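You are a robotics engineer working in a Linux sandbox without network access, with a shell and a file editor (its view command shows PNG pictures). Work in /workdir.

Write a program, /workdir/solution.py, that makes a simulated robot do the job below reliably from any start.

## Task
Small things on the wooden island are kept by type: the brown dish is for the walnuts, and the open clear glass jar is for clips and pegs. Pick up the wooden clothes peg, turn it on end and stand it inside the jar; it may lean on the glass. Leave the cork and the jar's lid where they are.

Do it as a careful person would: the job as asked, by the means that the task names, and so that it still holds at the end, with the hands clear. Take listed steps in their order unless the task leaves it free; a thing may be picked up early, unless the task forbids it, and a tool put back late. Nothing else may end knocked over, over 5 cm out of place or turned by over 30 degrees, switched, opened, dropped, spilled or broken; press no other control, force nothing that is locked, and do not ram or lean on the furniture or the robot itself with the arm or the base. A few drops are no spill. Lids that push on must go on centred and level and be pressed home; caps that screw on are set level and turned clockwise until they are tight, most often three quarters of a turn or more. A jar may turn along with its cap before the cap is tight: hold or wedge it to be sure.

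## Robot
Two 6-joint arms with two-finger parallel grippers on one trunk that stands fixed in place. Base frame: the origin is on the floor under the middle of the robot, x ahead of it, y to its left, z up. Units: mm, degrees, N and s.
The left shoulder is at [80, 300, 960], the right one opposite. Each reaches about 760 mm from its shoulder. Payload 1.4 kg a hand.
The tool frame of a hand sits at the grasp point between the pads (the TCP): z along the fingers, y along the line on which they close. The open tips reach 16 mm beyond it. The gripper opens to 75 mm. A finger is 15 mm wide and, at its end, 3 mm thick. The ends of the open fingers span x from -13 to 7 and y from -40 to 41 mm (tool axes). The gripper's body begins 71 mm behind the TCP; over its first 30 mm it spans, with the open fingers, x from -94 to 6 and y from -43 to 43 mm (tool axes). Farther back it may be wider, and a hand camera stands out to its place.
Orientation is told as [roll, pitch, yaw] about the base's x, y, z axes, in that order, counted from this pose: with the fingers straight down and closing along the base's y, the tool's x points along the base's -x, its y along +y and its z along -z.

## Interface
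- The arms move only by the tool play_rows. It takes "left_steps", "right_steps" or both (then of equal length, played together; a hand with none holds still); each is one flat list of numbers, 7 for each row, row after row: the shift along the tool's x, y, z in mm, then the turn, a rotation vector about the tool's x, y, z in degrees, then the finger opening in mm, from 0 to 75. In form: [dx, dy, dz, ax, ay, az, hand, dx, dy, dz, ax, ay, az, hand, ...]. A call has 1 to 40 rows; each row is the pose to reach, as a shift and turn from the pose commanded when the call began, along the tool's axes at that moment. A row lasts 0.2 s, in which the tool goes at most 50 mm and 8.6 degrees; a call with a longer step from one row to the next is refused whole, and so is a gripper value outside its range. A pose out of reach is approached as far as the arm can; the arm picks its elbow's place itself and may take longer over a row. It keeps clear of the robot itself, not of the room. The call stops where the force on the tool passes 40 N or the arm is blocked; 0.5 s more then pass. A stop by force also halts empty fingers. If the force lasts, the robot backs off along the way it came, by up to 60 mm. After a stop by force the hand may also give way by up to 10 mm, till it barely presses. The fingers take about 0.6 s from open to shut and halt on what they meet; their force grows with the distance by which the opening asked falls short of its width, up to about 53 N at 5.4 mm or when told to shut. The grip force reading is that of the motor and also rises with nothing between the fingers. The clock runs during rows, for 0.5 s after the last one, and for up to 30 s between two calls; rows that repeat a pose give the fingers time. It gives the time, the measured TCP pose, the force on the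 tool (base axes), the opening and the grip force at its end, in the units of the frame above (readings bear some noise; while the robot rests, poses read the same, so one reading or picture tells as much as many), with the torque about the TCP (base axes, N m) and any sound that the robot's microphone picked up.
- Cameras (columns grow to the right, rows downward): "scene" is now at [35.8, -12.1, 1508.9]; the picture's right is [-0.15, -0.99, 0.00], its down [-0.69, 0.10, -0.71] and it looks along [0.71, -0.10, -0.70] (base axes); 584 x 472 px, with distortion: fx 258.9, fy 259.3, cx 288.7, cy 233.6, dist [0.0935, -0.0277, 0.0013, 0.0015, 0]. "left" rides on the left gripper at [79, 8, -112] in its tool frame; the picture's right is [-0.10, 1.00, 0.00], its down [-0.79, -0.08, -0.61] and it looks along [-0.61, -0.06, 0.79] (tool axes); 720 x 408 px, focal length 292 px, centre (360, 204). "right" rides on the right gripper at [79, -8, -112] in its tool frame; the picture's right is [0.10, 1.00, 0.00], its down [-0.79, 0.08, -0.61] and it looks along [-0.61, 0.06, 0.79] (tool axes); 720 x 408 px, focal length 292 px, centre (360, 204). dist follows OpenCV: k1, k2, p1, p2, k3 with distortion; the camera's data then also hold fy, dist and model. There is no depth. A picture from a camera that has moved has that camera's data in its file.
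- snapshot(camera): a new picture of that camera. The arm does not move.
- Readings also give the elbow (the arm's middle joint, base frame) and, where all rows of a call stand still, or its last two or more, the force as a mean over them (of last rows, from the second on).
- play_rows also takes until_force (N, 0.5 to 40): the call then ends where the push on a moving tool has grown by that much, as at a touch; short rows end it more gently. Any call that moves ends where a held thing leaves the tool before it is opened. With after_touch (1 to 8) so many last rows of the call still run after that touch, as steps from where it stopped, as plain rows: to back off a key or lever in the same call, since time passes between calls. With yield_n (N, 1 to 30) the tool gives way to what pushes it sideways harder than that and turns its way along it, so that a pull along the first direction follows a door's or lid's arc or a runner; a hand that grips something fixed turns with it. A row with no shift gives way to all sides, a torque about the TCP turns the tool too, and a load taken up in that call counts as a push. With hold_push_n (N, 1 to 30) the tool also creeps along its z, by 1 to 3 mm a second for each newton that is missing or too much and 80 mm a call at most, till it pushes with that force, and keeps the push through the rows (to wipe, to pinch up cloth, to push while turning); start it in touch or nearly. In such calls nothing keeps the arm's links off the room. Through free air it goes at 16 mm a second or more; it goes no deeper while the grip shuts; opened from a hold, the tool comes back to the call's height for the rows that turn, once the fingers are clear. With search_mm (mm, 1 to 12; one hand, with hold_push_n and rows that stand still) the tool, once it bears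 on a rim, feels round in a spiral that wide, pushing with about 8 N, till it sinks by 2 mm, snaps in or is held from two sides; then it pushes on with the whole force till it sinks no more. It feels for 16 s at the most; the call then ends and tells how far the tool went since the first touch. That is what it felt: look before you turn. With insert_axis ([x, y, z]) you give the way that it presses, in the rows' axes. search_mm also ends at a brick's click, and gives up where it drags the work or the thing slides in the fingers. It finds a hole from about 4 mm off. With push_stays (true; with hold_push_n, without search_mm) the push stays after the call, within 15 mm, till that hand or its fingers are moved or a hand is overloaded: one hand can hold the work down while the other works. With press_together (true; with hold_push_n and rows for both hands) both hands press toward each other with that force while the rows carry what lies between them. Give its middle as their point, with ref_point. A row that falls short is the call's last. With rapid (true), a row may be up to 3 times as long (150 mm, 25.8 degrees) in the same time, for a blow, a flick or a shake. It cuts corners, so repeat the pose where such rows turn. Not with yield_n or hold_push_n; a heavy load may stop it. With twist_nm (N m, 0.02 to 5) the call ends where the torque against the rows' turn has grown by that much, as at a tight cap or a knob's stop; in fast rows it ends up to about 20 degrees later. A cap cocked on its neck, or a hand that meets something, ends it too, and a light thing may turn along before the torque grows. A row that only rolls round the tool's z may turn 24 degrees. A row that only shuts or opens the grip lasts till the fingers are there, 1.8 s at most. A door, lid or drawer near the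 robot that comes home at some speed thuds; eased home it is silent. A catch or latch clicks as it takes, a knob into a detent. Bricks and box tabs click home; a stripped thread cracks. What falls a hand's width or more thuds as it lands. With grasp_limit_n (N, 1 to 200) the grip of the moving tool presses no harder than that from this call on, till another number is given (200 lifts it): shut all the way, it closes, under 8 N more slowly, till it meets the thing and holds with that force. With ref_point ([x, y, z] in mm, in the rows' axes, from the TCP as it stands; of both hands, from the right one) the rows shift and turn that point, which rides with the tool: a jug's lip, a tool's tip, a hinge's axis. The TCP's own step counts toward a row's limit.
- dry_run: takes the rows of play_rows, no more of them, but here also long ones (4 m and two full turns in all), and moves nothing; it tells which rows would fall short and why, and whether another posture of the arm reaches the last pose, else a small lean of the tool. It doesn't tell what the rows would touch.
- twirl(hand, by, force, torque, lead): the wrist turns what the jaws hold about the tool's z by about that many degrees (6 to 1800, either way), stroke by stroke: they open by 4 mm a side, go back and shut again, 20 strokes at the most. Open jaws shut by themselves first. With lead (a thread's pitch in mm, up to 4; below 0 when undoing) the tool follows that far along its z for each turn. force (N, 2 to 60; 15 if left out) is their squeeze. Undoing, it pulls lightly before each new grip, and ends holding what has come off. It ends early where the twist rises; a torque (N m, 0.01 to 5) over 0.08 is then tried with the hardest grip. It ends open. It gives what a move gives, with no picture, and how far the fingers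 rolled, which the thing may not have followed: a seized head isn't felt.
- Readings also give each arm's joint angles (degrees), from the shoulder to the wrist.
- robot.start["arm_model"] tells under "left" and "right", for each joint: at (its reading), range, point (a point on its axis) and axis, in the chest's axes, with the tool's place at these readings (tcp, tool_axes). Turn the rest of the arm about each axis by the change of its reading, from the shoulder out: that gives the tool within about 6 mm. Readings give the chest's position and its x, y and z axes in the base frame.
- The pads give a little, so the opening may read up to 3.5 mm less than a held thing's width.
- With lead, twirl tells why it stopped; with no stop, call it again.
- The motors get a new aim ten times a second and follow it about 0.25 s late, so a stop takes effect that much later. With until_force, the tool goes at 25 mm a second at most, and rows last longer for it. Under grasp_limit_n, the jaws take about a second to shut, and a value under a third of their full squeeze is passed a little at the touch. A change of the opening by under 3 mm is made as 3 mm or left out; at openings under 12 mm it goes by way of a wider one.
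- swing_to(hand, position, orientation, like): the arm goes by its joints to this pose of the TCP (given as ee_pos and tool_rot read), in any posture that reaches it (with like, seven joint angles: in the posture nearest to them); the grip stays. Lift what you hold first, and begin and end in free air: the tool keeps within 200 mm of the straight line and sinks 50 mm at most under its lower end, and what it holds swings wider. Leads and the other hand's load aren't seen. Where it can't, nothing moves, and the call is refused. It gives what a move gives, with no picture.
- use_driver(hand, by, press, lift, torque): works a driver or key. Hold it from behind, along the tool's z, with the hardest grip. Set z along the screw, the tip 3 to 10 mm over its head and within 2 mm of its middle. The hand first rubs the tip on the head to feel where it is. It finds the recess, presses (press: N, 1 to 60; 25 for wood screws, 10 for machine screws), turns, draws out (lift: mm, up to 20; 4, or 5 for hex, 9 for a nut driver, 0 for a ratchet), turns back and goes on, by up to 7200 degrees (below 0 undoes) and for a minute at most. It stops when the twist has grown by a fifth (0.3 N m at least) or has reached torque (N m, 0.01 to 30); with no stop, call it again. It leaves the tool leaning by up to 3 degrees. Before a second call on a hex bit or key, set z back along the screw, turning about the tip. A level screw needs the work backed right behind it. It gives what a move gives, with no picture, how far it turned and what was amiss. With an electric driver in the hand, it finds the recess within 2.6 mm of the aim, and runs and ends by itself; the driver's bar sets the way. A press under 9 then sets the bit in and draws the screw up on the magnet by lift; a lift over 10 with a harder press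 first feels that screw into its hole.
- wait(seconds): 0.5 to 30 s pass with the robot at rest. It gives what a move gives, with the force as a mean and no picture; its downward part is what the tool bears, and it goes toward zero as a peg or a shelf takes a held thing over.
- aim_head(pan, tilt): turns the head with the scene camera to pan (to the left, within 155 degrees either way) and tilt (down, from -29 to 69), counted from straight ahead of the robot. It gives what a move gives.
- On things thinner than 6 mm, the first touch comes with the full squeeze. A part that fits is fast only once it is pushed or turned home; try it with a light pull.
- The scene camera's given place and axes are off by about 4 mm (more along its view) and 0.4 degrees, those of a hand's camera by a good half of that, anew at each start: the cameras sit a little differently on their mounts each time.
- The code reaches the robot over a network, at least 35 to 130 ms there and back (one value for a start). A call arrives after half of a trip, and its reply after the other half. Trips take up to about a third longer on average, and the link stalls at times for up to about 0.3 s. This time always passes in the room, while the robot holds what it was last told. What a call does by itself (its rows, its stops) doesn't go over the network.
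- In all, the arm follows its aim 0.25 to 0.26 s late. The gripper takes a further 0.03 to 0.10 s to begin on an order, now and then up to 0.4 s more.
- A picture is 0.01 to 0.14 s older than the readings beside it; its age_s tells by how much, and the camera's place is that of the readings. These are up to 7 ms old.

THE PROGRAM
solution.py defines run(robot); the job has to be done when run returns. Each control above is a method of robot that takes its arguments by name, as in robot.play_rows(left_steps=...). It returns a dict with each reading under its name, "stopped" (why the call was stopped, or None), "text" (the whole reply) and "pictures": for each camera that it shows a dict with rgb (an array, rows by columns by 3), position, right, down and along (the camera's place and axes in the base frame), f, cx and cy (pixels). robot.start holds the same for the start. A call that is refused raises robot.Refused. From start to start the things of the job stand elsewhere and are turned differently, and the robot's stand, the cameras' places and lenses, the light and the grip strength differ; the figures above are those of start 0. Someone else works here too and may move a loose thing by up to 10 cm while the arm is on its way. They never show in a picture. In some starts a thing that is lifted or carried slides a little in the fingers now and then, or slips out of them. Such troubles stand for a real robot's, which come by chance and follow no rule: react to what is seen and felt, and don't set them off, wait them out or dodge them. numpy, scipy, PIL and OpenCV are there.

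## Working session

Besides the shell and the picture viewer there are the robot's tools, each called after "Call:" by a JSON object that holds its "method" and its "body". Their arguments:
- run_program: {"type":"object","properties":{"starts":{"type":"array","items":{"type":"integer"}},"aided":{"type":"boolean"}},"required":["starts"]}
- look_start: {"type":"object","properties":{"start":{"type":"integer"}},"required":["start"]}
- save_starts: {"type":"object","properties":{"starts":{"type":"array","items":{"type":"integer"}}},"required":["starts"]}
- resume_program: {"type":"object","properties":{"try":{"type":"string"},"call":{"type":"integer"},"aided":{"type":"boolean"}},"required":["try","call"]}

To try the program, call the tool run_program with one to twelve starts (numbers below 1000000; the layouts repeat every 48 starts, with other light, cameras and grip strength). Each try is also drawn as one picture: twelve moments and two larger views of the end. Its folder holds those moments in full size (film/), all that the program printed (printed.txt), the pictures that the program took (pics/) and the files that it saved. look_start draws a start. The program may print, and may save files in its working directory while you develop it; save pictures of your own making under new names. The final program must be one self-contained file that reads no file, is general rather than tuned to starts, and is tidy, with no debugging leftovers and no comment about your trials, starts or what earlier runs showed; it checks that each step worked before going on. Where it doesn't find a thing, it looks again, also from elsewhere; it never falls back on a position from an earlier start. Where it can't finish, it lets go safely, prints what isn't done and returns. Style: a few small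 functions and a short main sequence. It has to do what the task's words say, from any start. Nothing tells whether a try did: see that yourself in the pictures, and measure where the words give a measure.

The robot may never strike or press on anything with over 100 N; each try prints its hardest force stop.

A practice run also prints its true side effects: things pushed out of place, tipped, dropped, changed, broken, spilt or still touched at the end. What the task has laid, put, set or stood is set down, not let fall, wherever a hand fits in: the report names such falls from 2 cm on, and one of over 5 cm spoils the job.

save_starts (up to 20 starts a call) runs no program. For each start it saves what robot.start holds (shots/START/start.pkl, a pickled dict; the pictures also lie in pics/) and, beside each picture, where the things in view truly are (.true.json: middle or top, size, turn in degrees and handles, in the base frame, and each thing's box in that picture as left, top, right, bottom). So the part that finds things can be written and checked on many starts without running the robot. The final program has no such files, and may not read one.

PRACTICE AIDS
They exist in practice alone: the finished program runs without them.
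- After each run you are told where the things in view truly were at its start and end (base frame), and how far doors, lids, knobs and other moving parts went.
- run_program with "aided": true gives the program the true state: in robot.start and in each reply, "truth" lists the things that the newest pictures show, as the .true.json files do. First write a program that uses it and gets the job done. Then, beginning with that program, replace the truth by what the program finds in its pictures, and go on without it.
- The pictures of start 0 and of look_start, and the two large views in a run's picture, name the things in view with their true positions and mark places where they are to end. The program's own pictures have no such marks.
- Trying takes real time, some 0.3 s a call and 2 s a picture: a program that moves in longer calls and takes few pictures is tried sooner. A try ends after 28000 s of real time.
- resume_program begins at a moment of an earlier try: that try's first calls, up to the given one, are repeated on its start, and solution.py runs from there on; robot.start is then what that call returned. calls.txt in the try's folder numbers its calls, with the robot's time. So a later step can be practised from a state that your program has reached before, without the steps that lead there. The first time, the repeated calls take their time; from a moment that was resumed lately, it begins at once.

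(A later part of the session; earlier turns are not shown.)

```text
 76.2 r n6 d73.0 [395.9, -140.0, 1074.4] [1.3, 1.4, -1.5] 19.4 [26 -7  0 98 44 90  0] 
jar [436.0, -120.0, 924.0] peg [541.0, -71.0, 925.0] 0 [920.0, 930.0]
 78.4 r n8 d29.5 [381.2, -146.9, 1106.9] [-2.8, -1.2, -2.6] 74.9 [26 10  0 65 78 90  0] 
jar [436.0, -120.0, 924.0] peg [541.0, -71.0, 925.0] 0 [920.0, 930.0]

start 58: the program ran to its end; ended at 239 s after 137 calls; force stops 1, the hardest at 40 N; side effects: none; picture: runs/011_start58/film.png
truly, at the start (base frame, mm): clothes peg middle [567.0, 140.0, 925.0], turned -49.0 degrees; nut jar top [519.0, -31.0, 924.0], turned 65.0 degrees; cork middle [450.0, 232.0, 939.0], turned 90.0 degrees; nut cracker lever middle [460.0, -243.0, 1062.0], turned to -31.9 degrees (shut -32.0, open 9.0); nut cracker middle [460.0, -250.0, 957.0], turned -90.0 degrees; jar lid middle [660.0, 250.0, 927.0], turned 90.0 degrees; nut jar middle [519.0, -31.0, 964.0], turned 65.0 degrees; walnut middle [639.0, -302.0, 944.0], turned 113.0 degrees
truly, at the end (base frame, mm): clothes peg middle [407.0, 11.0, 926.0], turned -140.0 degrees; nut jar top [519.0, -31.0, 924.0], turned 65.0 degrees; nut jar middle [519.0, -31.0, 964.0], turned 65.0 degrees; nut cracker lever middle [460.0, -243.0, 1062.0], turned to -31.9 degrees (shut -32.0, open 9.0); cork middle [450.0, 232.0, 939.0], turned 90.0 degrees; nut cracker middle [460.0, -250.0, 957.0], turned -90.0 degrees; jar lid middle [660.0, 250.0, 927.0], turned 90.0 degrees; walnut middle [639.0, -302.0, 944.0], turned 113.0 degrees; walnut middle [660.0, -266.0, 944.0], turned 113.0 degrees; side plate middle [660.0, -290.0, 932.0], turned 95.0 degrees; walnut middle [681.0, -302.0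, 944.0], turned 103.0 degrees
truly, parts that move: nut cracker lever turns from -32 (shut) to 9 (open) degrees: -31.9 at the start, -31.9 to -31.9 on the way, -31.9 at the end
0, 2.0, 925.0] -131.0 0
 189.8 l n13 T0.0 [427.3, 30.5, 937.3] [4.5, -0.8, 4.5] 35.8 [20 40  0 72 67 58 84] 
peg [407.0, 2.0, 925.0] -131.0 0
 191.5 l n2 d0.0 [429.3, 29.4, 937.1] [1.1, 0.5, 2.6] 23.0 [20 39  0 72 66 58 84] 
 193.2 l n5 T0.0 [429.6, 29.2, 936.9] [4.3, 0.3, 4.7] 23.0 [20 39  0 72 66 58 84] 
 195.0 l n2 d0.0 [432.8, 28.2, 936.6] [3.0, 0.9, 4.4] 0.0 [20 39  0 72 65 58 84] 
 196.0 l n2 d14.0 [426.3, 29.3, 940.0] [-6.0, 1.0, -1.1] 0.0 [21 39  0 71 68 59 84] 
 197.6 l n5 d58.5 [416.0, 38.7, 985.6] [-0.3, -1.2, -1.2] 0.0 [20 35  0 68 75 59 84] 
SETBACK the fingers missed the peg
 206.1 l n39 d341.7 [356.3, 300.9, 1202.5] [1.1, -1.2, 1.1] 74.6 [ -1 -12   0  72  82  74 -90] 
 211.6 l n17 d277.2 [407.1, 52.3, 1104.7] [1.0, 1.3, 0.4] 74.6 [36 10  0 72 56 90 -1] 
 213.4 l n5 d79.2 [331.8, 67.3, 1100.6] [0.4, 0.7, -1.8] 74.6 [40 11  0 66 78 90  0] 
truth {'name': 'clothes peg', 'centre': [412.0, -2.0, 925.0], 'size': [72.0, 12.0, 10.0], 'yaw': -143.0, 'tilt': 0, 'foot_top_z': [920.0, 930.0]} [519. -31. 920.]
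left [180. -10.  30.   0. -28.] None Way(cost=np.float64(1.2499999999999911), direction=np.float64(-35.79661340573624), tilt=np.int64(45), forward=8, depth=np.float64(24.500000000000004))
 221.3 l n30 d133.8 [367.8, -10.8, 992.2] [2.2, -6.9, 1.6] 35.5 [ 61  34   0  68  78 119 -92] 
peg [412.0, -2.0, 925.0] -143.0 0
 222.7 l n3 d29.8 [379.8, -20.1, 974.5] [-3.1, 4.3, -1.3] 35.5 [ 60  37   0  67  75 120 -93] 
 223.8 l n2 d6.5 [382.4, -23.1, 969.9] [-3.3, 5.9, -2.0] 35.5 [ 60  38   0  67  74 120 -93] 
peg [412.0, -2.0, 925.0] -143.0 0
 225.0 l n2 d14.8 [384.5, -25.2, 959.5] [0.6, -5.0, 3.4] 35.5 [ 60  38   0  69  71 120 -93] 
 226.0 l n2 d5.5 [385.1, -24.0, 958.8] [1.1, -4.4, 4.2] 35.5 [ 60  37   0  71  69 120 -93] 
 227.1 l n2 d4.8 [384.7, -24.0, 958.5] [0.4, -5.0, 4.3] 35.5 [ 60  36   0  72  68 121 -93] 
peg [414.0, -1.0, 925.0] -143.0 0
 230.5 l n13 T0.0 [385.0, -23.9, 958.4] [1.3, -6.6, 4.9] 35.5 [ 61  36   0  73  67 122 -93] 
peg [414.0, -1.0, 925.0] -143.0 0
 232.6 l n2 d0.0 [386.0, -24.8, 958.5] [0.6, 0.5, 1.7] 21.0 [ 61  36   0  73  67 122 -93] 
 234.2 l n5 T0.0 [386.1, -25.2, 958.2] [0.1, -3.7, 6.3] 21.0 [ 61  36   0  73  67 122 -93] 
 236.2 l n2 d0.0 [382.1, -21.5, 952.8] [-0.8, -0.9, 3.7] 0.0 [ 61  36   0  74  67 121 -93] 
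 237.3 l n2 d14.0 [380.6, -18.0, 957.6] [-1.9, 1.7, -1.0] 0.0 [ 60  36   0  72  70 121 -93] 
 239.0 l n5 d57.3 [371.3, -7.3, 1002.6] [-0.3, 0.3, -1.8] 0.0 [ 61  32   0  68  78 120 -93] 
SETBACK the fingers missed the peg

start 13: the program ran to its end; ended at 169 s after 95 calls; force stops 0; side effects: none; picture: runs/011_start13/film.png
truly, at the start (base frame, mm): clothes peg middle [587.0, 47.0, 925.0], turned -141.0 degrees; nut jar top [457.0, 12.0, 924.0], turned 135.0 degrees; cork middle [405.0, 250.0, 939.0], turned 90.0 degrees; nut cracker lever middle [510.0, -343.0, 1062.0], turned to -31.9 degrees (shut -32.0, open 9.0); nut cracker middle [510.0, -350.0, 957.0], turned -90.0 degrees; nut jar middle [457.0, 12.0, 964.0], turned 135.0 degrees; jar lid middle [710.0, 150.0, 927.0], turned 90.0 degrees
truly, at the end (base frame, mm): clothes peg middle [463.0, 5.0, 960.0], turned -35.0 degrees; nut jar top [457.0, 12.0, 924.0], turned 135.0 degrees; nut jar middle [457.0, 12.0, 964.0], turned 135.0 degrees; nut cracker lever middle [510.0, -343.0, 1062.0], turned to -31.9 degrees (shut -32.0, open 9.0); cork middle [405.0, 250.0, 939.0], turned 90.0 degrees; nut cracker middle [510.0, -350.0, 957.0], turned -90.0 degrees; jar lid middle [710.0, 150.0, 927.0], turned 90.0 degrees; walnut middle [689.0, -402.0, 944.0], turned 113.0 degrees; walnut middle [710.0, -366.0, 944.0], turned 113.0 degrees
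truly, parts that move: nut cracker lever turns from -32 (shut) to 9 (open) degrees: -31.9 at the start, -31.9 to -31.9 on the way, -31.9 at the end
0    0   94   58  119 -104] 
peg [482.0, 221.0, 925.0] -134.0 0
 133.3 l n2 d12.9 [455.8, 196.0, 955.4] [0.8, -0.9, 2.4] 36.0 [  32   20    0   97   56  119 -104] 
peg [482.0, 221.0, 925.0] -134.0 0
 136.6 l n13 T0.0 [456.2, 195.8, 933.7] [0.7, -2.5, 5.2] 36.0 [  32   21    0  101   50  120 -104] 
peg [482.0, 221.0, 925.0] -134.0 0
 138.2 l n2 d0.0 [455.6, 196.8, 933.4] [-1.1, -1.6, 4.2] 20.4 [  32   21    0  101   50  120 -104] 
 139.8 l n5 T0.0 [455.6, 196.8, 933.2] [0.1, -2.2, 5.1] 20.4 [  32   21    0  101   50  120 -104] 
 141.1 l n2 d0.0 [456.6, 196.8, 933.4] [-0.9, -1.1, 4.3] 11.0 [  32   21    0  101   50  121 -104] 
 142.1 l n2 d14.0 [454.0, 199.0, 934.6] [-2.1, 2.0, -0.7] 11.0 [  32   21    0  100   52  120 -104] 
 143.6 l n5 d59.0 [450.2, 200.0, 987.3] [-1.1, -0.3, -2.7] 11.0 [  32   18    0   93   62  120 -104] 
held {'name': 'clothes peg', 'centre': [477.0, 225.0, 978.0], 'size': [72.0, 12.0, 10.0], 'yaw': -135.0, 'tilt': 1, 'foot_top_z': [973.0, 983.0]}
 149.9 l n28 d199.1 [406.5, 51.0, 1113.6] [1.4, -0.6, -0.3] 11.0 [36 15  0 62 65 90  0] 
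jar [457.0, 12.0, 924.0] peg [406.0, 50.0, 1073.0] 72 [1037.0, 1109.0]
 151.7 l n6 d46.6 [441.4, 24.4, 1118.4] [4.9, -3.2, 6.6] 11.0 [36 18  0 61 56 90  0] 
 152.7 l n2 d6.5 [443.1, 20.5, 1114.2] [1.7, -0.2, 2.0] 11.0 [36 18  0 62 54 90  0] 
jar [457.0, 12.0, 924.0] peg [446.0, 16.0, 1074.0] 80 [1038.0, 1111.0]
 154.3 l n5 d32.3 [461.7, 8.1, 1094.2] [-2.2, 2.0, -1.3] 11.0 [36 22  0 62 50 90  0] 
jar [457.0, 12.0, 924.0] peg [464.0, 2.0, 1054.0] 80 [1018.0, 1091.0]
 156.1 l n6 d43.6 [461.0, 8.4, 1042.2] [3.5, -1.9, 1.1] 11.0 [36 19  0 77 39 90  0] 
 157.1 l n2 d8.9 [458.6, 9.9, 1044.3] [-0.6, 0.0, -3.0] 11.0 [36 19  0 76 40 90  0] 
 158.1 l n2 d6.5 [459.8, 9.8, 1056.3] [-0.9, -0.1, -2.8] 11.0 [36 19  0 74 41 90  0] 
jar [457.0, 12.0, 924.0] peg [461.0, 4.0, 1016.0] 79 [979.0, 1052.0]
 161.1 l n12 d51.3 [457.1, 11.4, 1005.8] [3.2, -3.2, 1.4] 11.0 [36 18  0 87 30 90  0] 
jar [457.0, 12.0, 924.0] peg [458.0, 7.0, 965.0] 79 [928.0, 1001.0]
 163.2 l n2 d0.0 [456.6, 10.9, 1005.4] [-0.1, -0.1, 1.0] 19.0 [36 18  0 87 30 90  0] 
 165.3 l n8 d39.8 [449.2, 18.2, 1039.7] [-0.3, -0.1, -1.7] 19.0 [36 15  0 82 37 90  0] 
 166.9 l n5 d58.6 [412.5, 44.1, 1082.5] [3.0, -1.9, 1.6] 19.0 [36  6  0 85 43 90  0] 
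jar [457.0, 12.0, 924.0] peg [463.0, 5.0, 960.0] 72 [924.0, 996.0]
 169.1 l n8 d25.5 [392.8, 59.6, 1097.5] [1.7, -1.4, 2.1] 74.9 [36 21  0 54 76 91  0] 
jar [457.0, 12.0, 924.0] peg [463.0, 5.0, 960.0] 72 [924.0, 996.0]

start 110: the program ran to its end; ended at 74 s after 45 calls; force stops 0; side effects: none; picture: runs/011_start110/film.png
truly, at the start (base frame, mm): clothes peg middle [473.0, 152.0, 925.0], turned 114.0 degrees; nut jar top [568.0, 137.0, 924.0], turned -61.0 degrees; cork middle [495.0, 350.0, 939.0], turned 90.0 degrees; nut cracker lever middle [460.0, -243.0, 1062.0], turned to -31.9 degrees (shut -32.0, open 9.0); nut jar middle [568.0, 137.0, 964.0], turned -61.0 degrees; nut cracker middle [460.0, -250.0, 957.0], turned -90.0 degrees; jar lid middle [660.0, 250.0, 927.0], turned 90.0 degrees; walnut middle [639.0, -302.0, 944.0], turned 113.0 degrees
truly, at the end (base frame, mm): clothes peg middle [574.0, 137.0, 959.0], turned 16.0 degrees; nut jar top [568.0, 137.0, 924.0], turned -61.0 degrees; nut cracker lever middle [460.0, -243.0, 1062.0], turned to -31.9 degrees (shut -32.0, open 9.0); nut jar middle [568.0, 137.0, 964.0], turned -61.0 degrees; cork middle [495.0, 350.0, 939.0], turned 90.0 degrees; nut cracker middle [460.0, -250.0, 957.0], turned -90.0 degrees; jar lid middle [660.0, 250.0, 927.0], turned 90.0 degrees; walnut middle [639.0, -302.0, 944.0], turned 113.0 degrees; walnut middle [660.0, -266.0, 944.0], turned 113.0 degrees; side plate middle [660.0, -290.0, 932.0], turned 95.0 degrees; walnut middle [681.0, -302.0, 944.0], turned 103.0 degrees
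truly, parts that move: nut cracker lever turns from -32 (shut) to 9 (open) degrees: -31.9 at the start, -31.9 to -31.9 on the way, -31.9 at the end
  0  17   0 101  48  62 100] 
peg [473.0, 152.0, 925.0] 114.0 0
 38.6 l n13 T0.0 [458.6, 184.1, 935.7] [0.1, 2.2, 5.7] 35.9 [  0  18   0 104  43  62 100] 
peg [473.0, 152.0, 925.0] 114.0 0
 40.6 l n2 d0.0 [458.5, 183.7, 934.3] [-0.2, 1.6, 3.8] 21.6 [  0  19   0 105  42  61 100] 
 42.2 l n5 T0.0 [458.5, 183.7, 934.2] [-0.1, 1.7, 4.6] 21.6 [  0  19   0 105  42  61 100] 
 43.8 l n2 d0.0 [460.2, 183.1, 933.6] [1.0, 1.3, 3.9] 10.9 [  0  19   0 105  41  61 101] 
 44.8 l n2 d14.0 [456.5, 183.3, 934.4] [0.1, 0.6, -2.1] 10.9 [  0  19   0 105  43  61 101] 
 46.4 l n5 d59.5 [452.4, 184.0, 990.4] [0.1, -0.4, -1.7] 10.9 [  0  15   0  96  55  61 100] 
held {'name': 'clothes peg', 'centre': [461.0, 148.0, 982.0], 'size': [72.0, 12.0, 10.0], 'yaw': 101.0, 'tilt': 11, 'foot_top_z': [976.0, 988.0]}
 53.1 l n30 d134.1 [500.4, 157.8, 1116.1] [-4.2, 2.6, -3.6] 10.9 [18 25  0 47 69 90  0] 
jar [568.0, 137.0, 924.0] peg [497.0, 155.0, 1078.0] 72 [1042.0, 1114.0]
 55.1 l n7 d53.8 [553.6, 139.5, 1114.0] [-8.0, 4.2, -6.2] 10.9 [20 34  0 37 64 97  6] 
 56.1 l n2 d3.0 [554.0, 138.6, 1107.2] [5.5, -0.9, 4.1] 10.9 [20 34  0 39 63 97  6] 
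 57.1 l n2 d6.3 [552.5, 139.3, 1109.2] [0.0, 0.5, -2.3] 10.9 [20 34  0 38 64 97  6] 
jar [568.0, 137.0, 924.0] peg [553.0, 136.0, 1071.0] 78 [1035.0, 1108.0]
 58.6 l n4 d28.7 [570.4, 136.6, 1101.9] [-1.6, -0.3, 1.1] 10.9 [19 39  0 32 64 97  6] 
 59.8 l n3 d10.7 [575.4, 134.6, 1097.1] [0.0, -1.8, 0.4] 10.9 [19 39  0 33 62 97  6] 
 60.8 l n2 d4.7 [577.7, 135.2, 1082.6] [2.3, -2.1, 2.3] 10.9 [19 38  0 37 60 97  6] 
jar [568.0, 137.0, 924.0] peg [578.0, 130.0, 1044.0] 78 [1008.0, 1081.0]
 62.5 l n5 d32.6 [573.1, 137.4, 1048.8] [5.7, -2.9, 3.0] 10.9 [19 32  0 57 47 97  6] 
 63.5 l n2 d3.1 [572.4, 136.5, 1050.4] [5.1, -2.5, 1.7] 10.9 [19 32  0 57 47 97  6] 
jar [568.0, 137.0, 924.0] peg [573.0, 133.0, 1013.0] 78 [976.0, 1049.0]
 66.4 l n11 d45.5 [567.8, 137.4, 1005.4] [8.4, -3.4, 3.6] 10.9 [20 28  0 72 36 97  6] 
jar [568.0, 137.0, 924.0] peg [568.0, 134.0, 967.0] 78 [931.0, 1003.0]
 68.1 l n2 d0.0 [567.4, 137.6, 1004.7] [-0.8, 0.7, 0.2] 18.9 [20 29  0 72 36 97  6] 
 70.3 l n8 d40.2 [557.3, 139.2, 1043.1] [4.4, -1.5, 1.0] 18.9 [20 26  0 67 42 97  7] 
 71.9 l n5 d55.9 [515.3, 146.6, 1080.4] [3.9, -0.9, 1.9] 18.9 [20 17  0 72 46 97  8] 
jar [568.0, 137.0, 924.0] peg [574.0, 137.0, 959.0] 68 [924.0, 995.0]
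 74.0 l n7 d71.6 [455.2, 170.2, 1124.2] [-5.7, 0.9, -5.3] 75.0 [18 23  0 45 80 90  1] 
jar [568.0, 137.0, 924.0] peg [574.0, 137.0, 959.0] 68 [924.0, 995.0]

start 17: the program ran to its end; ended at 130 s after 77 calls; force stops 0; side effects: none; picture: runs/011_start17/film.png
truly, at the start (base frame, mm): clothes peg middle [530.0, 51.0, 925.0], turned -175.0 degrees; nut jar top [577.0, -22.0, 924.0], turned 58.0 degrees; cork middle [450.0, 132.0, 939.0], turned 90.0 degrees; nut cracker lever middle [460.0, -343.0, 1062.0], turned to -31.9 degrees (shut -32.0, open 9.0); nut cracker middle [460.0, -350.0, 957.0], turned -90.0 degrees; jar lid middle [660.0, 150.0, 927.0], turned 90.0 degrees; walnut middle [639.0, -402.0, 944.0], turned 113.0 degrees; nut jar middle [577.0, -22.0, 964.0], turned 58.0 degrees; side plate middle [660.0, -390.0, 932.0], turned 95.0 degrees; walnut middle [660.0, -366.0, 944.0], turned 113.0 degrees
truly, at the end (base frame, mm): clothes peg middle [583.0, -17.0, 960.0], turned 29.0 degrees; nut jar top [577.0, -22.0, 924.0], turned 58.0 degrees; nut jar middle [577.0, -22.0, 964.0], turned 58.0 degrees; cork middle [450.0, 132.0, 939.0], turned 90.0 degrees; nut cracker lever middle [460.0, -343.0, 1062.0], turned to -31.9 degrees (shut -32.0, open 9.0); nut cracker middle [460.0, -350.0, 957.0], turned -90.0 degrees; jar lid middle [660.0, 150.0, 927.0], turned 90.0 degrees; walnut middle [660.0, -366.0, 944.0], turned 113.0 degrees; side plate middle [660.0, -390.0, 932.0], turned 95.0 degrees; wooden bowl middle [900.0, -140.0, 996.0], turned 90.0 degrees
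truly, parts that move: nut cracker lever turns from -32 (shut) to 9 (open) degrees: -31.9 at the start, -31.9 to -31.9 on the way, -31.9 at the end
5] [6.5, 0.9, 5.1] 36.6 [ 28  45   0  63  66  59 101] 
peg [425.0, 68.0, 925.0] -72.0 0
 95.5 r n2 d0.0 [433.8, 34.3, 939.1] [-4.2, -3.3, 0.9] 18.6 [ 28  44   0  63  66  59 101] 
 97.1 r n5 T0.0 [433.8, 34.3, 938.8] [4.0, -0.3, 5.9] 18.6 [ 28  44   0  63  66  59 101] 
 98.4 r n2 d0.0 [434.5, 36.4, 938.9] [1.5, -1.4, 4.6] 11.3 [ 28  44   0  64  64  58 101] 
 99.4 r n2 d14.0 [433.3, 34.1, 939.8] [-4.1, -3.7, -1.2] 11.3 [ 28  44   0  64  66  59 101] 
 101.2 r n6 d65.6 [411.5, 20.1, 989.2] [7.6, 3.8, 0.5] 11.3 [ 28  37   0  64  73  59 101] 
held {'name': 'clothes peg', 'centre': [398.0, 55.0, 974.0], 'size': [72.0, 12.0, 10.0], 'yaw': -71.0, 'tilt': 1, 'foot_top_z': [969.0, 980.0]}
 107.6 r n29 d169.8 [512.6, -58.6, 1102.9] [6.6, 2.5, 3.5] 11.3 [28 31  0 44 61 90  0] 
jar [577.0, -22.0, 924.0] peg [513.0, -56.0, 1067.0] 76 [1031.0, 1103.0]
 109.5 r n6 d49.5 [548.8, -37.5, 1122.7] [-5.6, -2.9, -3.5] 11.3 [28 35  0 38 54 90  0] 
 110.6 r n3 d11.7 [555.5, -33.3, 1116.5] [-4.3, -3.7, -1.6] 11.3 [28 36  0 38 52 90  0] 
 111.6 r n2 d3.8 [557.6, -31.9, 1101.2] [0.0, -1.4, -0.9] 11.3 [28 36  0 42 50 90  0] 
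jar [577.0, -22.0, 924.0] peg [563.0, -27.0, 1066.0] 85 [1030.0, 1103.0]
 113.0 r n4 d21.5 [574.0, -23.6, 1102.0] [-4.2, -2.2, -2.5] 11.3 [28 43  0 31 53 90  0] 
 114.0 r n2 d9.2 [576.4, -21.9, 1083.6] [3.9, 2.6, 2.1] 11.3 [28 42  0 36 50 90  0] 
 115.0 r n2 d9.5 [574.6, -22.9, 1105.5] [-0.5, -0.6, 0.8] 11.3 [28 43  0 29 54 90  0] 
jar [577.0, -22.0, 924.0] peg [581.0, -17.0, 1071.0] 86 [1035.0, 1108.0]
 117.0 r n7 d55.0 [577.6, -21.9, 1049.5] [-4.2, -2.5, -0.8] 11.0 [28 48  0 30 56 90  0] 
jar [577.0, -22.0, 924.0] peg [580.0, -18.0, 1013.0] 79 [976.0, 1049.0]
 119.7 r n10 d44.4 [580.2, -20.5, 999.6] [6.6, 3.8, 2.5] 11.0 [28 42  0 52 39 90  0] 
 120.9 r n3 d6.0 [580.1, -20.9, 1000.0] [5.6, 2.9, 2.1] 11.0 [28 42  0 52 40 90  0] 
 122.0 r n3 d5.6 [576.4, -22.5, 1001.7] [3.4, 1.7, -0.6] 11.0 [28 42  0 52 40 90  0] 
jar [577.0, -22.0, 924.0] peg [578.0, -19.0, 964.0] 79 [928.0, 1001.0]
 123.3 r n2 d0.0 [576.5, -22.6, 1002.8] [2.2, 1.6, -0.2] 19.1 [28 42  0 52 40 90  0] 
 125.6 r n9 d42.1 [564.0, -29.5, 1053.7] [-12.5, -7.5, -6.8] 19.1 [28 42  0 39 53 90  0] 
 127.2 r n5 d47.0 [529.5, -48.9, 1067.0] [5.1, 3.8, 2.5] 19.1 [28 32  0 52 52 90  0] 
jar [577.0, -22.0, 924.0] peg [583.0, -17.0, 960.0] 71 [924.0, 995.0]
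 129.4 r n8 d61.0 [482.2, -72.3, 1110.4] [-3.0, -2.5, -2.1] 75.0 [28 39  0 24 82 90  0] 
jar [577.0, -22.0, 924.0] peg [583.0, -17.0, 960.0] 71 [924.0, 995.0]

start 118: the program ran to its end; ended at 104 s after 63 calls; force stops 0; side effects: none; picture: runs/011_start118/film.png
truly, at the start (base frame, mm): clothes peg middle [439.0, 63.0, 925.0], turned -110.0 degrees; nut jar top [533.0, -10.0, 924.0], turned -51.0 degrees; cork middle [450.0, 195.0, 939.0], turned 90.0 degrees; nut cracker lever middle [460.0, -343.0, 1062.0], turned to -31.9 degrees (shut -32.0, open 9.0); nut cracker middle [460.0, -350.0, 957.0], turned -90.0 degrees; nut jar middle [533.0, -10.0, 964.0], turned -51.0 degrees; jar lid middle [660.0, 150.0, 927.0], turned 90.0 degrees; walnut middle [639.0, -402.0, 944.0], turned 113.0 degrees; side plate middle [660.0, -390.0, 932.0], turned 95.0 degrees; walnut middle [660.0, -366.0, 944.0], turned 113.0 degrees
truly, at the end (base frame, mm): clothes peg middle [535.0, -12.0, 958.0], turned 134.0 degrees; nut jar top [533.0, -9.0, 924.0], turned -49.0 degrees; nut jar middle [533.0, -9.0, 964.0], turned -49.0 degrees; nut cracker lever middle [460.0, -343.0, 1062.0], turned to -31.9 degrees (shut -32.0, open 9.0); cork middle [450.0, 195.0, 939.0], turned 90.0 degrees; jar lid middle [660.0, 150.0, 927.0], turned 90.0 degrees; nut cracker middle [460.0, -350.0, 957.0], turned -90.0 degrees; walnut middle [639.0, -402.0, 944.0], turned 113.0 degrees; walnut middle [660.0, -366.0, 944.0], turned 113.0 degrees; side plate middle [660.0, -390.0, 932.0], turned 95.0 degrees; walnut middle [681.0, -402.0, 944.0], turned 103.0 degrees
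truly, parts that move: nut cracker lever turns from -32 (shut) to 9 (open) degrees: -31.9 at the start, -31.9 to -31.9 on the way, -31.9 at the end
4.6] 36.0 [ 5 40  0 70 66 59 82] 
peg [489.0, 99.0, 925.0] -103.0 0
 69.7 l n2 d0.0 [494.0, 134.7, 939.5] [4.6, 1.2, 4.3] 19.5 [ 5 40  0 71 65 59 82] 
 71.3 l n5 T0.0 [494.0, 134.7, 939.4] [6.3, 2.2, 4.9] 19.5 [ 5 40  0 71 65 58 82] 
 72.8 l n2 d0.0 [493.5, 134.6, 939.0] [-4.1, 1.1, 1.2] 11.5 [ 5 40  0 71 65 59 82] 
 73.8 l n2 d14.0 [494.6, 134.2, 946.3] [-0.1, 0.3, 0.2] 11.5 [ 6 40  0 69 67 59 82] 
 75.3 l n5 d57.2 [474.5, 139.0, 988.0] [-1.0, 0.1, -2.9] 11.5 [ 5 36  0 66 76 59 81] 
held {'name': 'clothes peg', 'centre': [471.0, 100.0, 973.0], 'size': [72.0, 12.0, 10.0], 'yaw': -101.0, 'tilt': 2, 'foot_top_z': [968.0, 978.0]}
 81.5 l n28 d162.3 [474.3, 26.9, 1107.3] [4.6, -2.6, 3.1] 11.5 [33 32  0 40 67 90  0] 
jar [533.0, -10.0, 924.0] peg [471.0, 32.0, 1054.0] 69 [1019.0, 1090.0]
 83.3 l n6 d48.8 [511.9, 4.5, 1123.3] [-5.4, 2.1, -4.2] 11.5 [33 37  0 32 62 90  0] 
 84.4 l n3 d11.5 [517.1, -0.3, 1108.3] [2.8, -2.5, 2.3] 11.5 [34 38  0 35 59 90  0] 
 85.4 l n2 d5.1 [517.1, 0.4, 1108.9] [-1.0, 1.6, -3.0] 11.5 [33 37  0 35 59 90  0] 
jar [533.0, -10.0, 924.0] peg [519.0, 1.0, 1054.0] 77 [1018.0, 1090.0]
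 86.8 l n4 d26.2 [534.2, -10.6, 1102.1] [-4.0, 2.4, -2.8] 11.5 [33 44  0 26 61 90  0] 
 87.7 l n2 d9.1 [535.0, -11.3, 1081.2] [7.8, -5.0, 5.1] 11.5 [33 42  0 34 56 90  0] 
 88.8 l n3 d11.8 [530.9, -8.3, 1111.4] [-5.2, 3.4, -3.6] 11.5 [33 42  0 27 60 90  0] 
jar [533.0, -10.0, 924.0] peg [534.0, -8.0, 1057.0] 79 [1020.0, 1093.0]
 91.0 l n8 d60.9 [534.7, -13.5, 1043.9] [2.8, -1.4, 1.3] 11.5 [34 43  0 39 54 90  0] 
 92.0 l n2 d7.2 [535.2, -11.9, 1051.0] [-5.6, 3.0, -2.9] 11.5 [33 43  0 37 56 90  0] 
jar [533.0, -10.0, 924.0] peg [534.0, -9.0, 997.0] 73 [961.0, 1033.0]
 94.8 l n11 d46.0 [536.3, -12.0, 1012.4] [3.7, -2.4, 4.1] 11.5 [33 37  0 57 40 90  0] 
 95.9 l n3 d7.9 [536.8, -12.8, 1011.5] [3.6, -2.4, 4.2] 11.5 [33 36  0 60 37 90  0] 
 97.0 l n3 d7.5 [536.6, -12.6, 1011.2] [5.6, -3.7, 4.4] 11.5 [33 35  0 63 34 90  0] 
jar [533.0, -10.0, 924.0] peg [534.0, -8.0, 959.0] 67 [924.0, 994.0]
 98.3 l n2 d0.0 [535.2, -12.2, 1010.5] [-0.1, -0.4, 2.8] 19.5 [33 35  0 63 35 90  0] 
 100.2 l n7 d36.0 [519.1, -0.7, 1026.8] [-4.8, 2.3, -2.6] 19.5 [33 36  0 53 49 90  0] 
 101.9 l n6 d62.5 [488.2, 19.9, 1067.6] [3.5, -3.1, 2.8] 19.5 [33 26  0 61 50 90  0] 
jar [533.0, -9.0, 924.0] peg [535.0, -12.0, 958.0] 62 [924.0, 992.0]
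 104.0 l n7 d61.3 [445.8, 47.4, 1100.2] [3.8, -3.3, 3.3] 74.5 [33 28  0 45 72 90  0] 
jar [533.0, -9.0, 924.0] peg [535.0, -12.0, 958.0] 62 [924.0, 992.0]

start 25: the program ran to its end; ended at 129 s after 80 calls; force stops 0; side effects: none; picture: runs/011_start25/film.png
truly, at the start (base frame, mm): clothes peg middle [539.0, 39.0, 925.0], turned -56.0 degrees; nut jar top [760.0, -16.0, 924.0], turned -79.0 degrees; cork middle [600.0, 239.0, 939.0], turned 90.0 degrees; nut cracker middle [610.0, -250.0, 957.0], turned -90.0 degrees; nut cracker lever middle [610.0, -243.0, 1062.0], turned to -31.9 degrees (shut -32.0, open 9.0)
truly, at the end (base frame, mm): clothes peg middle [762.0, -18.0, 960.0], turned 153.0 degrees; nut jar top [760.0, -16.0, 924.0], turned -79.0 degrees; cork middle [600.0, 239.0, 939.0], turned 90.0 degrees; nut jar middle [760.0, -16.0, 964.0], turned -79.0 degrees; nut cracker lever middle [610.0, -243.0, 1062.0], turned to -31.9 degrees (shut -32.0, open 9.0); jar lid middle [810.0, 250.0, 927.0], turned 90.0 degrees; nut cracker middle [610.0, -250.0, 957.0], turned -90.0 degrees; walnut middle [810.0, -266.0, 944.0], turned 113.0 degrees
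truly, parts that move: nut cracker lever turns from -32 (shut) to 9 (open) degrees: -31.9 at the start, -31.9 to -31.9 on the way, -31.9 at the end
 0  76  68  81 101] 
peg [490.0, 158.0, 925.0] -85.0 0
 93.0 l n13 T0.0 [487.4, 188.2, 937.0] [3.5, 0.9, 6.0] 36.0 [  6  29   0  80  64  81 101] 
peg [490.0, 158.0, 925.0] -85.0 0
 94.7 l n2 d0.0 [485.4, 187.9, 936.0] [1.1, 0.2, 4.7] 20.2 [  6  29   0  81  64  81 101] 
 96.3 l n5 T0.0 [485.4, 188.0, 935.9] [2.2, 0.2, 5.2] 20.2 [  6  29   0  81  64  81 101] 
 97.9 l n2 d0.0 [484.0, 187.6, 935.5] [-1.9, 0.4, 5.0] 11.7 [  6  29   0  81  64  81 101] 
 98.9 l n2 d14.0 [484.5, 187.8, 941.2] [-5.5, 0.6, -1.1] 11.7 [  6  29   0  80  65  81 101] 
 100.5 l n5 d56.4 [471.3, 190.2, 985.9] [0.0, 0.6, -1.8] 11.7 [  6  27   0  72  76  81 101] 
held {'name': 'clothes peg', 'centre': [473.0, 158.0, 975.0], 'size': [72.0, 12.0, 10.0], 'yaw': -86.0, 'tilt': 5, 'foot_top_z': [969.0, 981.0]}
 107.7 l n32 d233.7 [620.1, 49.4, 1103.1] [-5.9, 4.1, -3.0] 11.7 [24 44  0 34 43 90  0] 
jar [760.0, -16.0, 924.0] peg [619.0, 50.0, 1071.0] 71 [1035.0, 1107.0]
 110.9 l n12 d109.3 [713.8, 4.4, 1109.8] [-8.4, 3.9, -1.3] 11.7 [24 54  0 37  2 90  0] 
 111.9 l n2 d6.4 [720.6, 1.0, 1109.8] [-6.9, 3.6, -1.9] 11.7 [24 58  0 32  4 90  0] 
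 112.9 l n2 d4.3 [721.5, 1.4, 1098.6] [2.1, -1.5, 1.1] 11.7 [24 57  0 34  2 90  0] 
jar [760.0, -16.0, 924.0] peg [733.0, -4.0, 1070.0] 98 [1034.0, 1107.0]
 114.4 l n4 d22.6 [735.0, -6.5, 1089.8] [-6.9, 2.9, -0.6] 11.7 [24 61  0 33 -5 90  0] 
 115.4 l n2 d5.8 [739.1, -6.6, 1084.6] [3.4, -1.5, 1.1] 11.7 [24 63  0 31 -5 90  0] 
jar [760.0, -16.0, 924.0] peg [752.0, -14.0, 1057.0] 102 [1021.0, 1094.0]
 117.3 l n6 d42.2 [742.7, -8.7, 1049.9] [-0.2, 1.0, 3.4] 11.7 [ 24  63   0  39 -14  90   0] 
 118.3 l n2 d7.3 [743.0, -8.6, 1035.9] [-8.2, 2.6, -1.6] 11.7 [24 65  0 35 -8 90  0] 
 119.3 l n2 d6.8 [743.9, -8.4, 1046.6] [4.8, -2.7, 1.2] 11.7 [24 66  0 31 -5 90  0] 
jar [760.0, -16.0, 924.0] peg [755.0, -16.0, 1018.0] 99 [981.0, 1054.0]
 121.2 l n6 d23.9 [745.6, -9.8, 1023.3] [-3.4, 1.2, 0.6] 11.7 [24 66  0 35 -9 90  0] 
jar [760.0, -16.0, 924.0] peg [757.0, -17.0, 995.0] 99 [959.0, 1032.0]
 122.8 l n2 d0.0 [745.2, -10.2, 1023.3] [0.7, 0.5, -0.1] 18.7 [24 66  0 35 -9 90  0] 
 124.2 l n4 d16.7 [739.1, -5.6, 1016.6] [3.0, -2.2, -1.6] 18.7 [24 64  0 38 -7 90  0] 
 126.0 l n6 d65.2 [700.5, 11.0, 1069.1] [11.0, -5.7, 1.1] 18.7 [24 48  0 56 -9 90  0] 
jar [760.0, -16.0, 924.0] peg [762.0, -18.0, 960.0] 90 [924.0, 996.0]
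 129.3 l n13 d149.5 [566.2, 72.7, 1102.0] [-2.1, 1.1, -2.8] 75.0 [24 35  0 42 52 90  0] 
jar [760.0, -16.0, 924.0] peg [762.0, -18.0, 960.0] 90 [924.0, 996.0]

start 74: the program ran to its end; ended at 82 s after 51 calls; force stops 0; side effects: none; picture: runs/011_start74/film.png
truly, at the start (base frame, mm): clothes peg middle [562.0, 44.0, 925.0], turned 76.0 degrees; nut jar top [550.0, -42.0, 924.0], turned 170.0 degrees; cork middle [454.0, 250.0, 939.0], turned 90.0 degrees; nut cracker lever middle [510.0, -343.0, 1062.0], turned to -31.9 degrees (shut -32.0, open 9.0); nut cracker middle [510.0, -350.0, 957.0], turned -90.0 degrees; nut jar middle [550.0, -42.0, 964.0], turned 170.0 degrees; jar lid middle [710.0, 150.0, 927.0], turned 90.0 degrees
truly, at the end (base frame, mm): clothes peg middle [545.0, -48.0, 960.0], turned 144.0 degrees; nut jar top [550.0, -42.0, 924.0], turned 170.0 degrees; nut jar middle [550.0, -42.0, 964.0], turned 170.0 degrees; nut cracker lever middle [510.0, -343.0, 1062.0], turned to -31.9 degrees (shut -32.0, open 9.0); cork middle [454.0, 250.0, 939.0], turned 90.0 degrees; nut cracker middle [510.0, -350.0, 957.0], turned -90.0 degrees; jar lid middle [710.0, 150.0, 927.0], turned 90.0 degrees; walnut middle [689.0, -402.0, 944.0], turned 113.0 degrees; walnut middle [710.0, -366.0, 944.0], turned 113.0 degrees; side plate middle [710.0, -390.0, 932.0], turned 95.0 degrees
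truly, parts that move: nut cracker lever turns from -32 (shut) to 9 (open) degrees: -31.9 at the start, -31.9 to -31.9 on the way, -31.9 at the end
78.8, 934.9] [-2.1, 0.4, 2.0] 21.0 [11 55  0 45 66 60 99] 
 44.8 l n5 T0.0 [566.9, 78.7, 934.6] [4.5, 0.7, 5.4] 21.0 [11 55  0 46 66 60 99] 
 46.4 l n2 d0.0 [567.4, 78.9, 933.9] [-3.9, 2.3, 1.3] 11.0 [11 55  0 47 65 60 99] 
 47.5 l n2 d14.0 [565.9, 79.4, 935.4] [-5.7, 0.6, -0.9] 11.0 [11 56  0 44 68 61 99] 
 49.3 l n6 d67.4 [537.7, 92.0, 982.2] [9.4, -1.9, 1.3] 11.0 [10 46  0 52 70 60 98] 
held {'name': 'clothes peg', 'centre': [532.0, 53.0, 973.0], 'size': [72.0, 12.0, 10.0], 'yaw': 86.0, 'tilt': 11, 'foot_top_z': [967.0, 980.0]}
 56.0 l n30 d158.7 [487.7, 1.9, 1102.2] [3.6, -2.1, 0.7] 11.0 [35 35  0 38 64 90  0] 
jar [550.0, -42.0, 924.0] peg [485.0, -6.0, 1070.0] 78 [1034.0, 1106.0]
 58.2 l n7 d50.5 [525.9, -25.2, 1123.7] [1.2, 0.2, 2.5] 11.0 [35 40  0 31 55 90  0] 
 59.4 l n3 d11.0 [529.5, -27.9, 1106.6] [3.0, -2.8, 2.5] 11.0 [35 38  0 38 51 90  0] 
 60.4 l n2 d6.7 [528.6, -26.7, 1112.1] [-0.6, 1.3, -1.0] 11.0 [35 39  0 36 52 90  0] 
jar [550.0, -42.0, 924.0] peg [530.0, -38.0, 1083.0] 88 [1046.0, 1119.0]
 62.1 l n5 d30.1 [543.4, -37.6, 1099.7] [0.7, -1.0, 1.6] 11.0 [35 45  0 27 54 90  0] 
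 63.2 l n2 d8.3 [547.3, -40.1, 1098.3] [-0.4, -0.3, 1.0] 11.0 [35 46  0 26 54 90  0] 
 64.2 l n2 d5.4 [549.0, -41.4, 1086.5] [-8.3, 5.9, -4.9] 11.0 [35 44  0 33 50 90  0] 
jar [550.0, -42.0, 924.0] peg [549.0, -52.0, 1057.0] 89 [1021.0, 1093.0]
 65.9 l n5 d35.9 [551.3, -43.1, 1057.5] [3.9, -2.1, 3.4] 11.0 [35 47  0 32 51 90  0] 
 66.9 l n2 d7.1 [549.8, -42.6, 1034.8] [-0.4, 1.0, -1.1] 11.0 [35 46  0 38 47 90  0] 
 68.2 l n3 d15.8 [550.1, -42.1, 1061.3] [0.0, 0.3, 1.3] 11.0 [35 50  0 25 55 90  0] 
jar [550.0, -42.0, 924.0] peg [550.0, -53.0, 1036.0] 85 [1000.0, 1072.0]
 71.6 l n13 d55.4 [552.1, -44.3, 1000.6] [6.1, -4.1, 2.6] 11.0 [35 42  0 53 35 90  0] 
 72.8 l n3 d5.8 [552.0, -43.5, 1001.3] [4.9, -2.8, -0.2] 11.0 [35 42  0 54 35 90  0] 
 73.8 l n2 d4.9 [549.5, -40.8, 1005.6] [4.1, -2.7, -0.2] 11.0 [35 41  0 54 36 90  0] 
jar [550.0, -42.0, 924.0] peg [549.0, -52.0, 975.0] 84 [938.0, 1011.0]
 75.2 l n2 d0.0 [549.3, -40.2, 1005.4] [2.2, -1.7, -0.2] 19.0 [35 41  0 54 36 90  0] 
 77.4 l n8 d39.3 [539.0, -35.0, 1058.7] [3.5, -2.1, 2.6] 19.0 [35 46  0 32 55 90  0] 
 79.0 l n5 d47.0 [503.8, -9.3, 1057.8] [0.8, -1.2, -1.5] 19.0 [35 34  0 51 51 90  0] 
jar [550.0, -42.0, 924.0] peg [545.0, -48.0, 960.0] 90 [924.0, 996.0]
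 81.4 l n8 d67.3 [457.4, 23.8, 1093.0] [-1.3, 0.0, -2.6] 75.0 [35 31  0 43 69 90  0] 
jar [550.0, -42.0, 924.0] peg [545.0, -48.0, 960.0] 90 [924.0, 996.0]

start 28: the program ran to its end; ended at 212 s after 125 calls; force stops 0; side effects: none; picture: runs/011_start28/film.png
truly, at the start (base frame, mm): clothes peg middle [545.0, 173.0, 925.0], turned -91.0 degrees; nut jar top [514.0, 36.0, 924.0], turned 129.0 degrees; cork middle [399.0, 300.0, 939.0], turned 90.0 degrees; nut cracker lever middle [460.0, -293.0, 1062.0], turned to -31.9 degrees (shut -32.0, open 9.0); nut cracker middle [460.0, -300.0, 957.0], turned -90.0 degrees; nut jar middle [514.0, 36.0, 964.0], turned 129.0 degrees; jar lid middle [660.0, 200.0, 927.0], turned 90.0 degrees; walnut middle [639.0, -352.0, 944.0], turned 113.0 degrees
truly, at the end (base frame, mm): clothes peg middle [520.0, 39.0, 959.0], turned -140.0 degrees; nut jar top [514.0, 36.0, 924.0], turned 131.0 degrees; nut jar middle [514.0, 36.0, 964.0], turned 131.0 degrees; cork middle [399.0, 300.0, 939.0], turned 90.0 degrees; nut cracker lever middle [460.0, -293.0, 1062.0], turned to -31.9 degrees (shut -32.0, open 9.0); nut cracker middle [460.0, -300.0, 957.0], turned -90.0 degrees; jar lid middle [660.0, 200.0, 927.0], turned 90.0 degrees; walnut middle [639.0, -352.0, 944.0], turned 113.0 degrees; side plate middle [660.0, -340.0, 932.0], turned 95.0 degrees
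truly, parts that move: nut cracker lever turns from -32 (shut) to 9 (open) degrees: -31.9 at the start, -31.9 to -31.9 on the way, -31.9 at the end
, -104.0, 925.0] -38.0 0
 177.6 r n2 d0.0 [406.8, -79.3, 938.9] [0.5, 4.2, 4.7] 18.3 [ 50  26   0  92  59 121 -92] 
 179.1 r n5 T0.0 [406.9, -79.2, 938.7] [-0.8, 4.6, 6.1] 18.3 [ 50  26   0  92  59 121 -92] 
 180.5 r n2 d0.0 [407.8, -79.1, 938.7] [-1.1, 2.3, 4.1] 11.3 [ 50  26   0  92  58 121 -93] 
 181.5 r n2 d14.0 [404.7, -83.6, 941.2] [-2.7, -3.0, -2.4] 11.3 [ 50  26   0  91  61 121 -93] 
 183.1 r n5 d57.6 [403.0, -84.7, 989.5] [-0.5, 1.2, -1.3] 11.3 [ 50  24   0  84  70 121 -93] 
held {'name': 'clothes peg', 'centre': [435.0, -105.0, 975.0], 'size': [72.0, 12.0, 10.0], 'yaw': -35.0, 'tilt': 1, 'foot_top_z': [970.0, 980.0]}
 189.5 r n29 d151.9 [454.6, -5.9, 1116.3] [-4.5, -1.5, -3.8] 11.3 [37 30  0 41 67 90  0] 
jar [514.0, 36.0, 924.0] peg [454.0, -7.0, 1073.0] 72 [1037.0, 1109.0]
 191.6 r n7 d52.0 [496.0, 22.9, 1116.5] [-5.4, -2.9, -4.1] 11.3 [36 39  0 30 63 90  0] 
 192.5 r n2 d3.9 [499.2, 24.5, 1108.8] [0.7, 1.5, 0.6] 11.3 [36 39  0 32 61 90  0] 
 193.5 r n2 d4.6 [498.3, 23.9, 1112.5] [-4.1, -2.5, -3.6] 11.3 [36 39  0 31 62 90  0] 
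jar [514.0, 36.0, 924.0] peg [501.0, 26.0, 1069.0] 78 [1032.0, 1105.0]
 195.2 r n5 d30.0 [516.8, 38.0, 1098.4] [-3.6, -2.3, -2.5] 11.3 [36 47  0 20 64 90  0] 
 196.1 r n2 d5.5 [516.5, 37.4, 1075.2] [6.8, 4.2, 2.7] 11.3 [36 44  0 30 59 90  0] 
 197.1 r n3 d17.7 [515.1, 36.2, 1108.5] [-4.0, -0.6, 0.4] 11.3 [36 47  0 18 65 90  0] 
jar [514.0, 36.0, 924.0] peg [519.0, 39.0, 1065.0] 80 [1029.0, 1102.0]
 199.1 r n7 d57.8 [515.2, 37.5, 1037.3] [-2.7, -1.8, -2.4] 11.3 [36 43  0 40 54 90  0] 
 200.3 r n3 d13.5 [514.8, 36.7, 1057.3] [0.8, 1.1, 2.4] 11.3 [36 44  0 34 58 90  0] 
 201.3 r n2 d6.8 [516.6, 37.7, 1046.9] [1.1, 0.8, 1.9] 11.3 [36 44  0 36 57 90  0] 
jar [514.0, 36.0, 924.0] peg [517.0, 37.0, 1003.0] 73 [967.0, 1039.0]
 204.0 r n10 d41.9 [516.6, 38.6, 1004.2] [4.7, 4.5, 3.8] 11.3 [36 39  0 54 43 90  0] 
 205.0 r n2 d2.9 [515.8, 38.4, 1004.3] [4.9, 4.7, 2.9] 11.3 [37 39  0 56 42 90  0] 
jar [514.0, 36.0, 924.0] peg [517.0, 37.0, 960.0] 73 [924.0, 996.0]
 206.0 r n2 d0.0 [515.7, 38.3, 1004.2] [2.6, 1.3, 1.0] 19.5 [37 39  0 56 42 90  0] 
 208.2 r n8 d41.7 [504.3, 28.1, 1031.9] [-0.1, -0.6, -1.7] 19.5 [36 36  0 54 47 90  0] 
 209.9 r n6 d61.7 [469.9, 3.1, 1081.7] [4.8, 5.3, 3.5] 19.5 [36 24  0 61 49 90  0] 
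jar [514.0, 36.0, 924.0] peg [520.0, 39.0, 959.0] 68 [924.0, 994.0]
 211.8 r n6 d53.7 [428.2, -28.8, 1105.2] [0.1, 0.6, -0.1] 74.5 [36 26  0 47 72 90  0] 
jar [514.0, 36.0, 924.0] peg [520.0, 39.0, 959.0] 68 [924.0, 994.0]

start 77: the program ran to its end; ended at 155 s after 92 calls; force stops 1, the hardest at 40 N; side effects: none; picture: runs/011_start77/film.png
truly, at the start (base frame, mm): clothes peg middle [597.0, 66.0, 925.0], turned -2.0 degrees; nut jar top [629.0, -71.0, 924.0], turned -52.0 degrees; cork middle [600.0, 302.0, 939.0], turned 90.0 degrees; nut cracker middle [610.0, -350.0, 957.0], turned -90.0 degrees; nut cracker lever middle [610.0, -343.0, 1062.0], turned to -31.9 degrees (shut -32.0, open 9.0); nut jar middle [629.0, -71.0, 964.0], turned -52.0 degrees
truly, at the end (base frame, mm): clothes peg middle [629.0, -67.0, 960.0], turned 9.0 degrees; nut jar top [629.0, -71.0, 924.0], turned -52.0 degrees; nut jar middle [629.0, -71.0, 964.0], turned -52.0 degrees; nut cracker lever middle [610.0, -343.0, 1062.0], turned to -31.9 degrees (shut -32.0, open 9.0); nut cracker middle [610.0, -350.0, 957.0], turned -90.0 degrees; cork middle [600.0, 302.0, 939.0], turned 90.0 degrees; walnut middle [810.0, -366.0, 944.0], turned 113.0 degrees; walnut middle [789.0, -402.0, 944.0], turned 113.0 degrees; jar lid middle [810.0, 150.0, 927.0], turned 90.0 degrees; side plate middle [810.0, -390.0, 932.0], turned 95.0 degrees; walnut middle [831.0, -402.0, 944.0], turned 103.0 degrees
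truly, parts that move: nut cracker lever turns from -32 (shut) to 9 (open) degrees: -31.9 at the start, -31.9 to -31.9 on the way, -31.9 at the end
3  120 -102] 
peg [507.0, -64.0, 925.0] -39.0 0
 119.7 r n2 d0.0 [478.1, -42.8, 937.5] [-2.5, 1.1, 2.3] 20.2 [  46   41    0   69   63  120 -102] 
 121.3 r n5 T0.0 [478.2, -42.7, 937.3] [0.0, 4.6, 5.4] 20.4 [  46   41    0   69   63  121 -102] 
 122.7 r n2 d0.0 [478.8, -43.3, 937.2] [-1.6, 0.8, 4.0] 11.8 [  46   41    0   70   62  121 -102] 
 123.7 r n2 d14.0 [479.2, -45.7, 940.6] [-4.7, -4.5, -1.7] 11.8 [  46   41    0   69   64  120 -102] 
 125.5 r n6 d62.8 [457.2, -57.0, 984.6] [0.4, 0.2, -2.7] 11.8 [  46   35    0   68   72  120 -101] 
held {'name': 'clothes peg', 'centre': [484.0, -84.0, 971.0], 'size': [72.0, 12.0, 10.0], 'yaw': -37.0, 'tilt': 1, 'foot_top_z': [966.0, 976.0]}
 132.8 r n33 d156.9 [553.3, -100.5, 1102.5] [5.6, 1.8, 3.3] 11.8 [22 32  0 45 56 90  0] 
jar [629.0, -71.0, 924.0] peg [557.0, -97.0, 1063.0] 78 [1027.0, 1100.0]
 134.9 r n7 d53.0 [599.7, -82.6, 1124.3] [0.5, 0.0, 1.9] 11.8 [22 41  0 31 52 90  0] 
 136.1 r n3 d11.7 [603.7, -81.1, 1097.4] [6.3, 1.9, 3.0] 11.8 [22 40  0 38 47 90  0] 
 137.3 r n3 d15.6 [600.3, -82.6, 1132.1] [-6.4, -1.4, -3.6] 11.8 [22 42  0 28 53 90  0] 
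jar [629.0, -71.0, 924.0] peg [610.0, -77.0, 1094.0] 88 [1058.0, 1131.0]
 139.2 r n6 d46.3 [619.8, -74.8, 1091.4] [-0.1, 1.0, 2.1] 11.8 [22 43  0 36 45 90  0] 
 140.2 r n2 d3.5 [624.4, -72.6, 1088.5] [-6.7, -3.3, -4.5] 11.8 [22 45  0 33 46 90  0] 
 141.2 r n2 d4.6 [623.3, -73.6, 1094.8] [-7.4, -2.9, -3.0] 11.8 [22 45  0 31 47 90  0] 
jar [629.0, -71.0, 924.0] peg [632.0, -67.0, 1057.0] 88 [1020.0, 1093.0]
 143.2 r n6 d44.7 [626.9, -71.9, 1050.5] [7.9, 3.8, 3.6] 11.8 [22 48  0 32 48 90  0] 
jar [629.0, -71.0, 924.0] peg [633.0, -67.0, 1009.0] 82 [972.0, 1045.0]
 145.9 r n10 d42.4 [632.9, -68.7, 1005.2] [7.5, 2.2, 3.1] 11.8 [22 45  0 50 33 90  0] 
 147.1 r n3 d5.5 [630.1, -70.2, 1005.7] [12.3, 4.4, 4.2] 11.8 [22 44  0 51 33 90  0] 
 148.1 r n2 d2.9 [627.8, -71.5, 1005.7] [2.5, 0.5, 0.3] 11.8 [22 43  0 52 33 90  0] 
jar [629.0, -71.0, 926.0] peg [634.0, -67.0, 966.0] 83 [930.0, 1003.0]
 149.2 r n2 d0.0 [629.1, -70.6, 1008.4] [2.7, 0.6, 0.1] 18.7 [22 43  0 52 32 90  0] 
 151.4 r n8 d36.8 [613.2, -78.3, 1046.4] [-5.9, -1.9, -3.3] 18.7 [22 46  0 35 50 90  0] 
 152.9 r n5 d49.2 [576.0, -92.7, 1065.6] [6.0, 3.1, 4.4] 18.7 [22 35  0 49 49 90  0] 
jar [629.0, -71.0, 924.0] peg [629.0, -67.0, 960.0] 90 [924.0, 996.0]
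 155.2 r n8 d62.7 [522.0, -114.5, 1102.9] [-4.8, -3.1, -4.1] 75.0 [22 35  0 35 71 90  0] 
jar [629.0, -71.0, 924.0] peg [629.0, -67.0, 960.0] 90 [924.0, 996.0]
```

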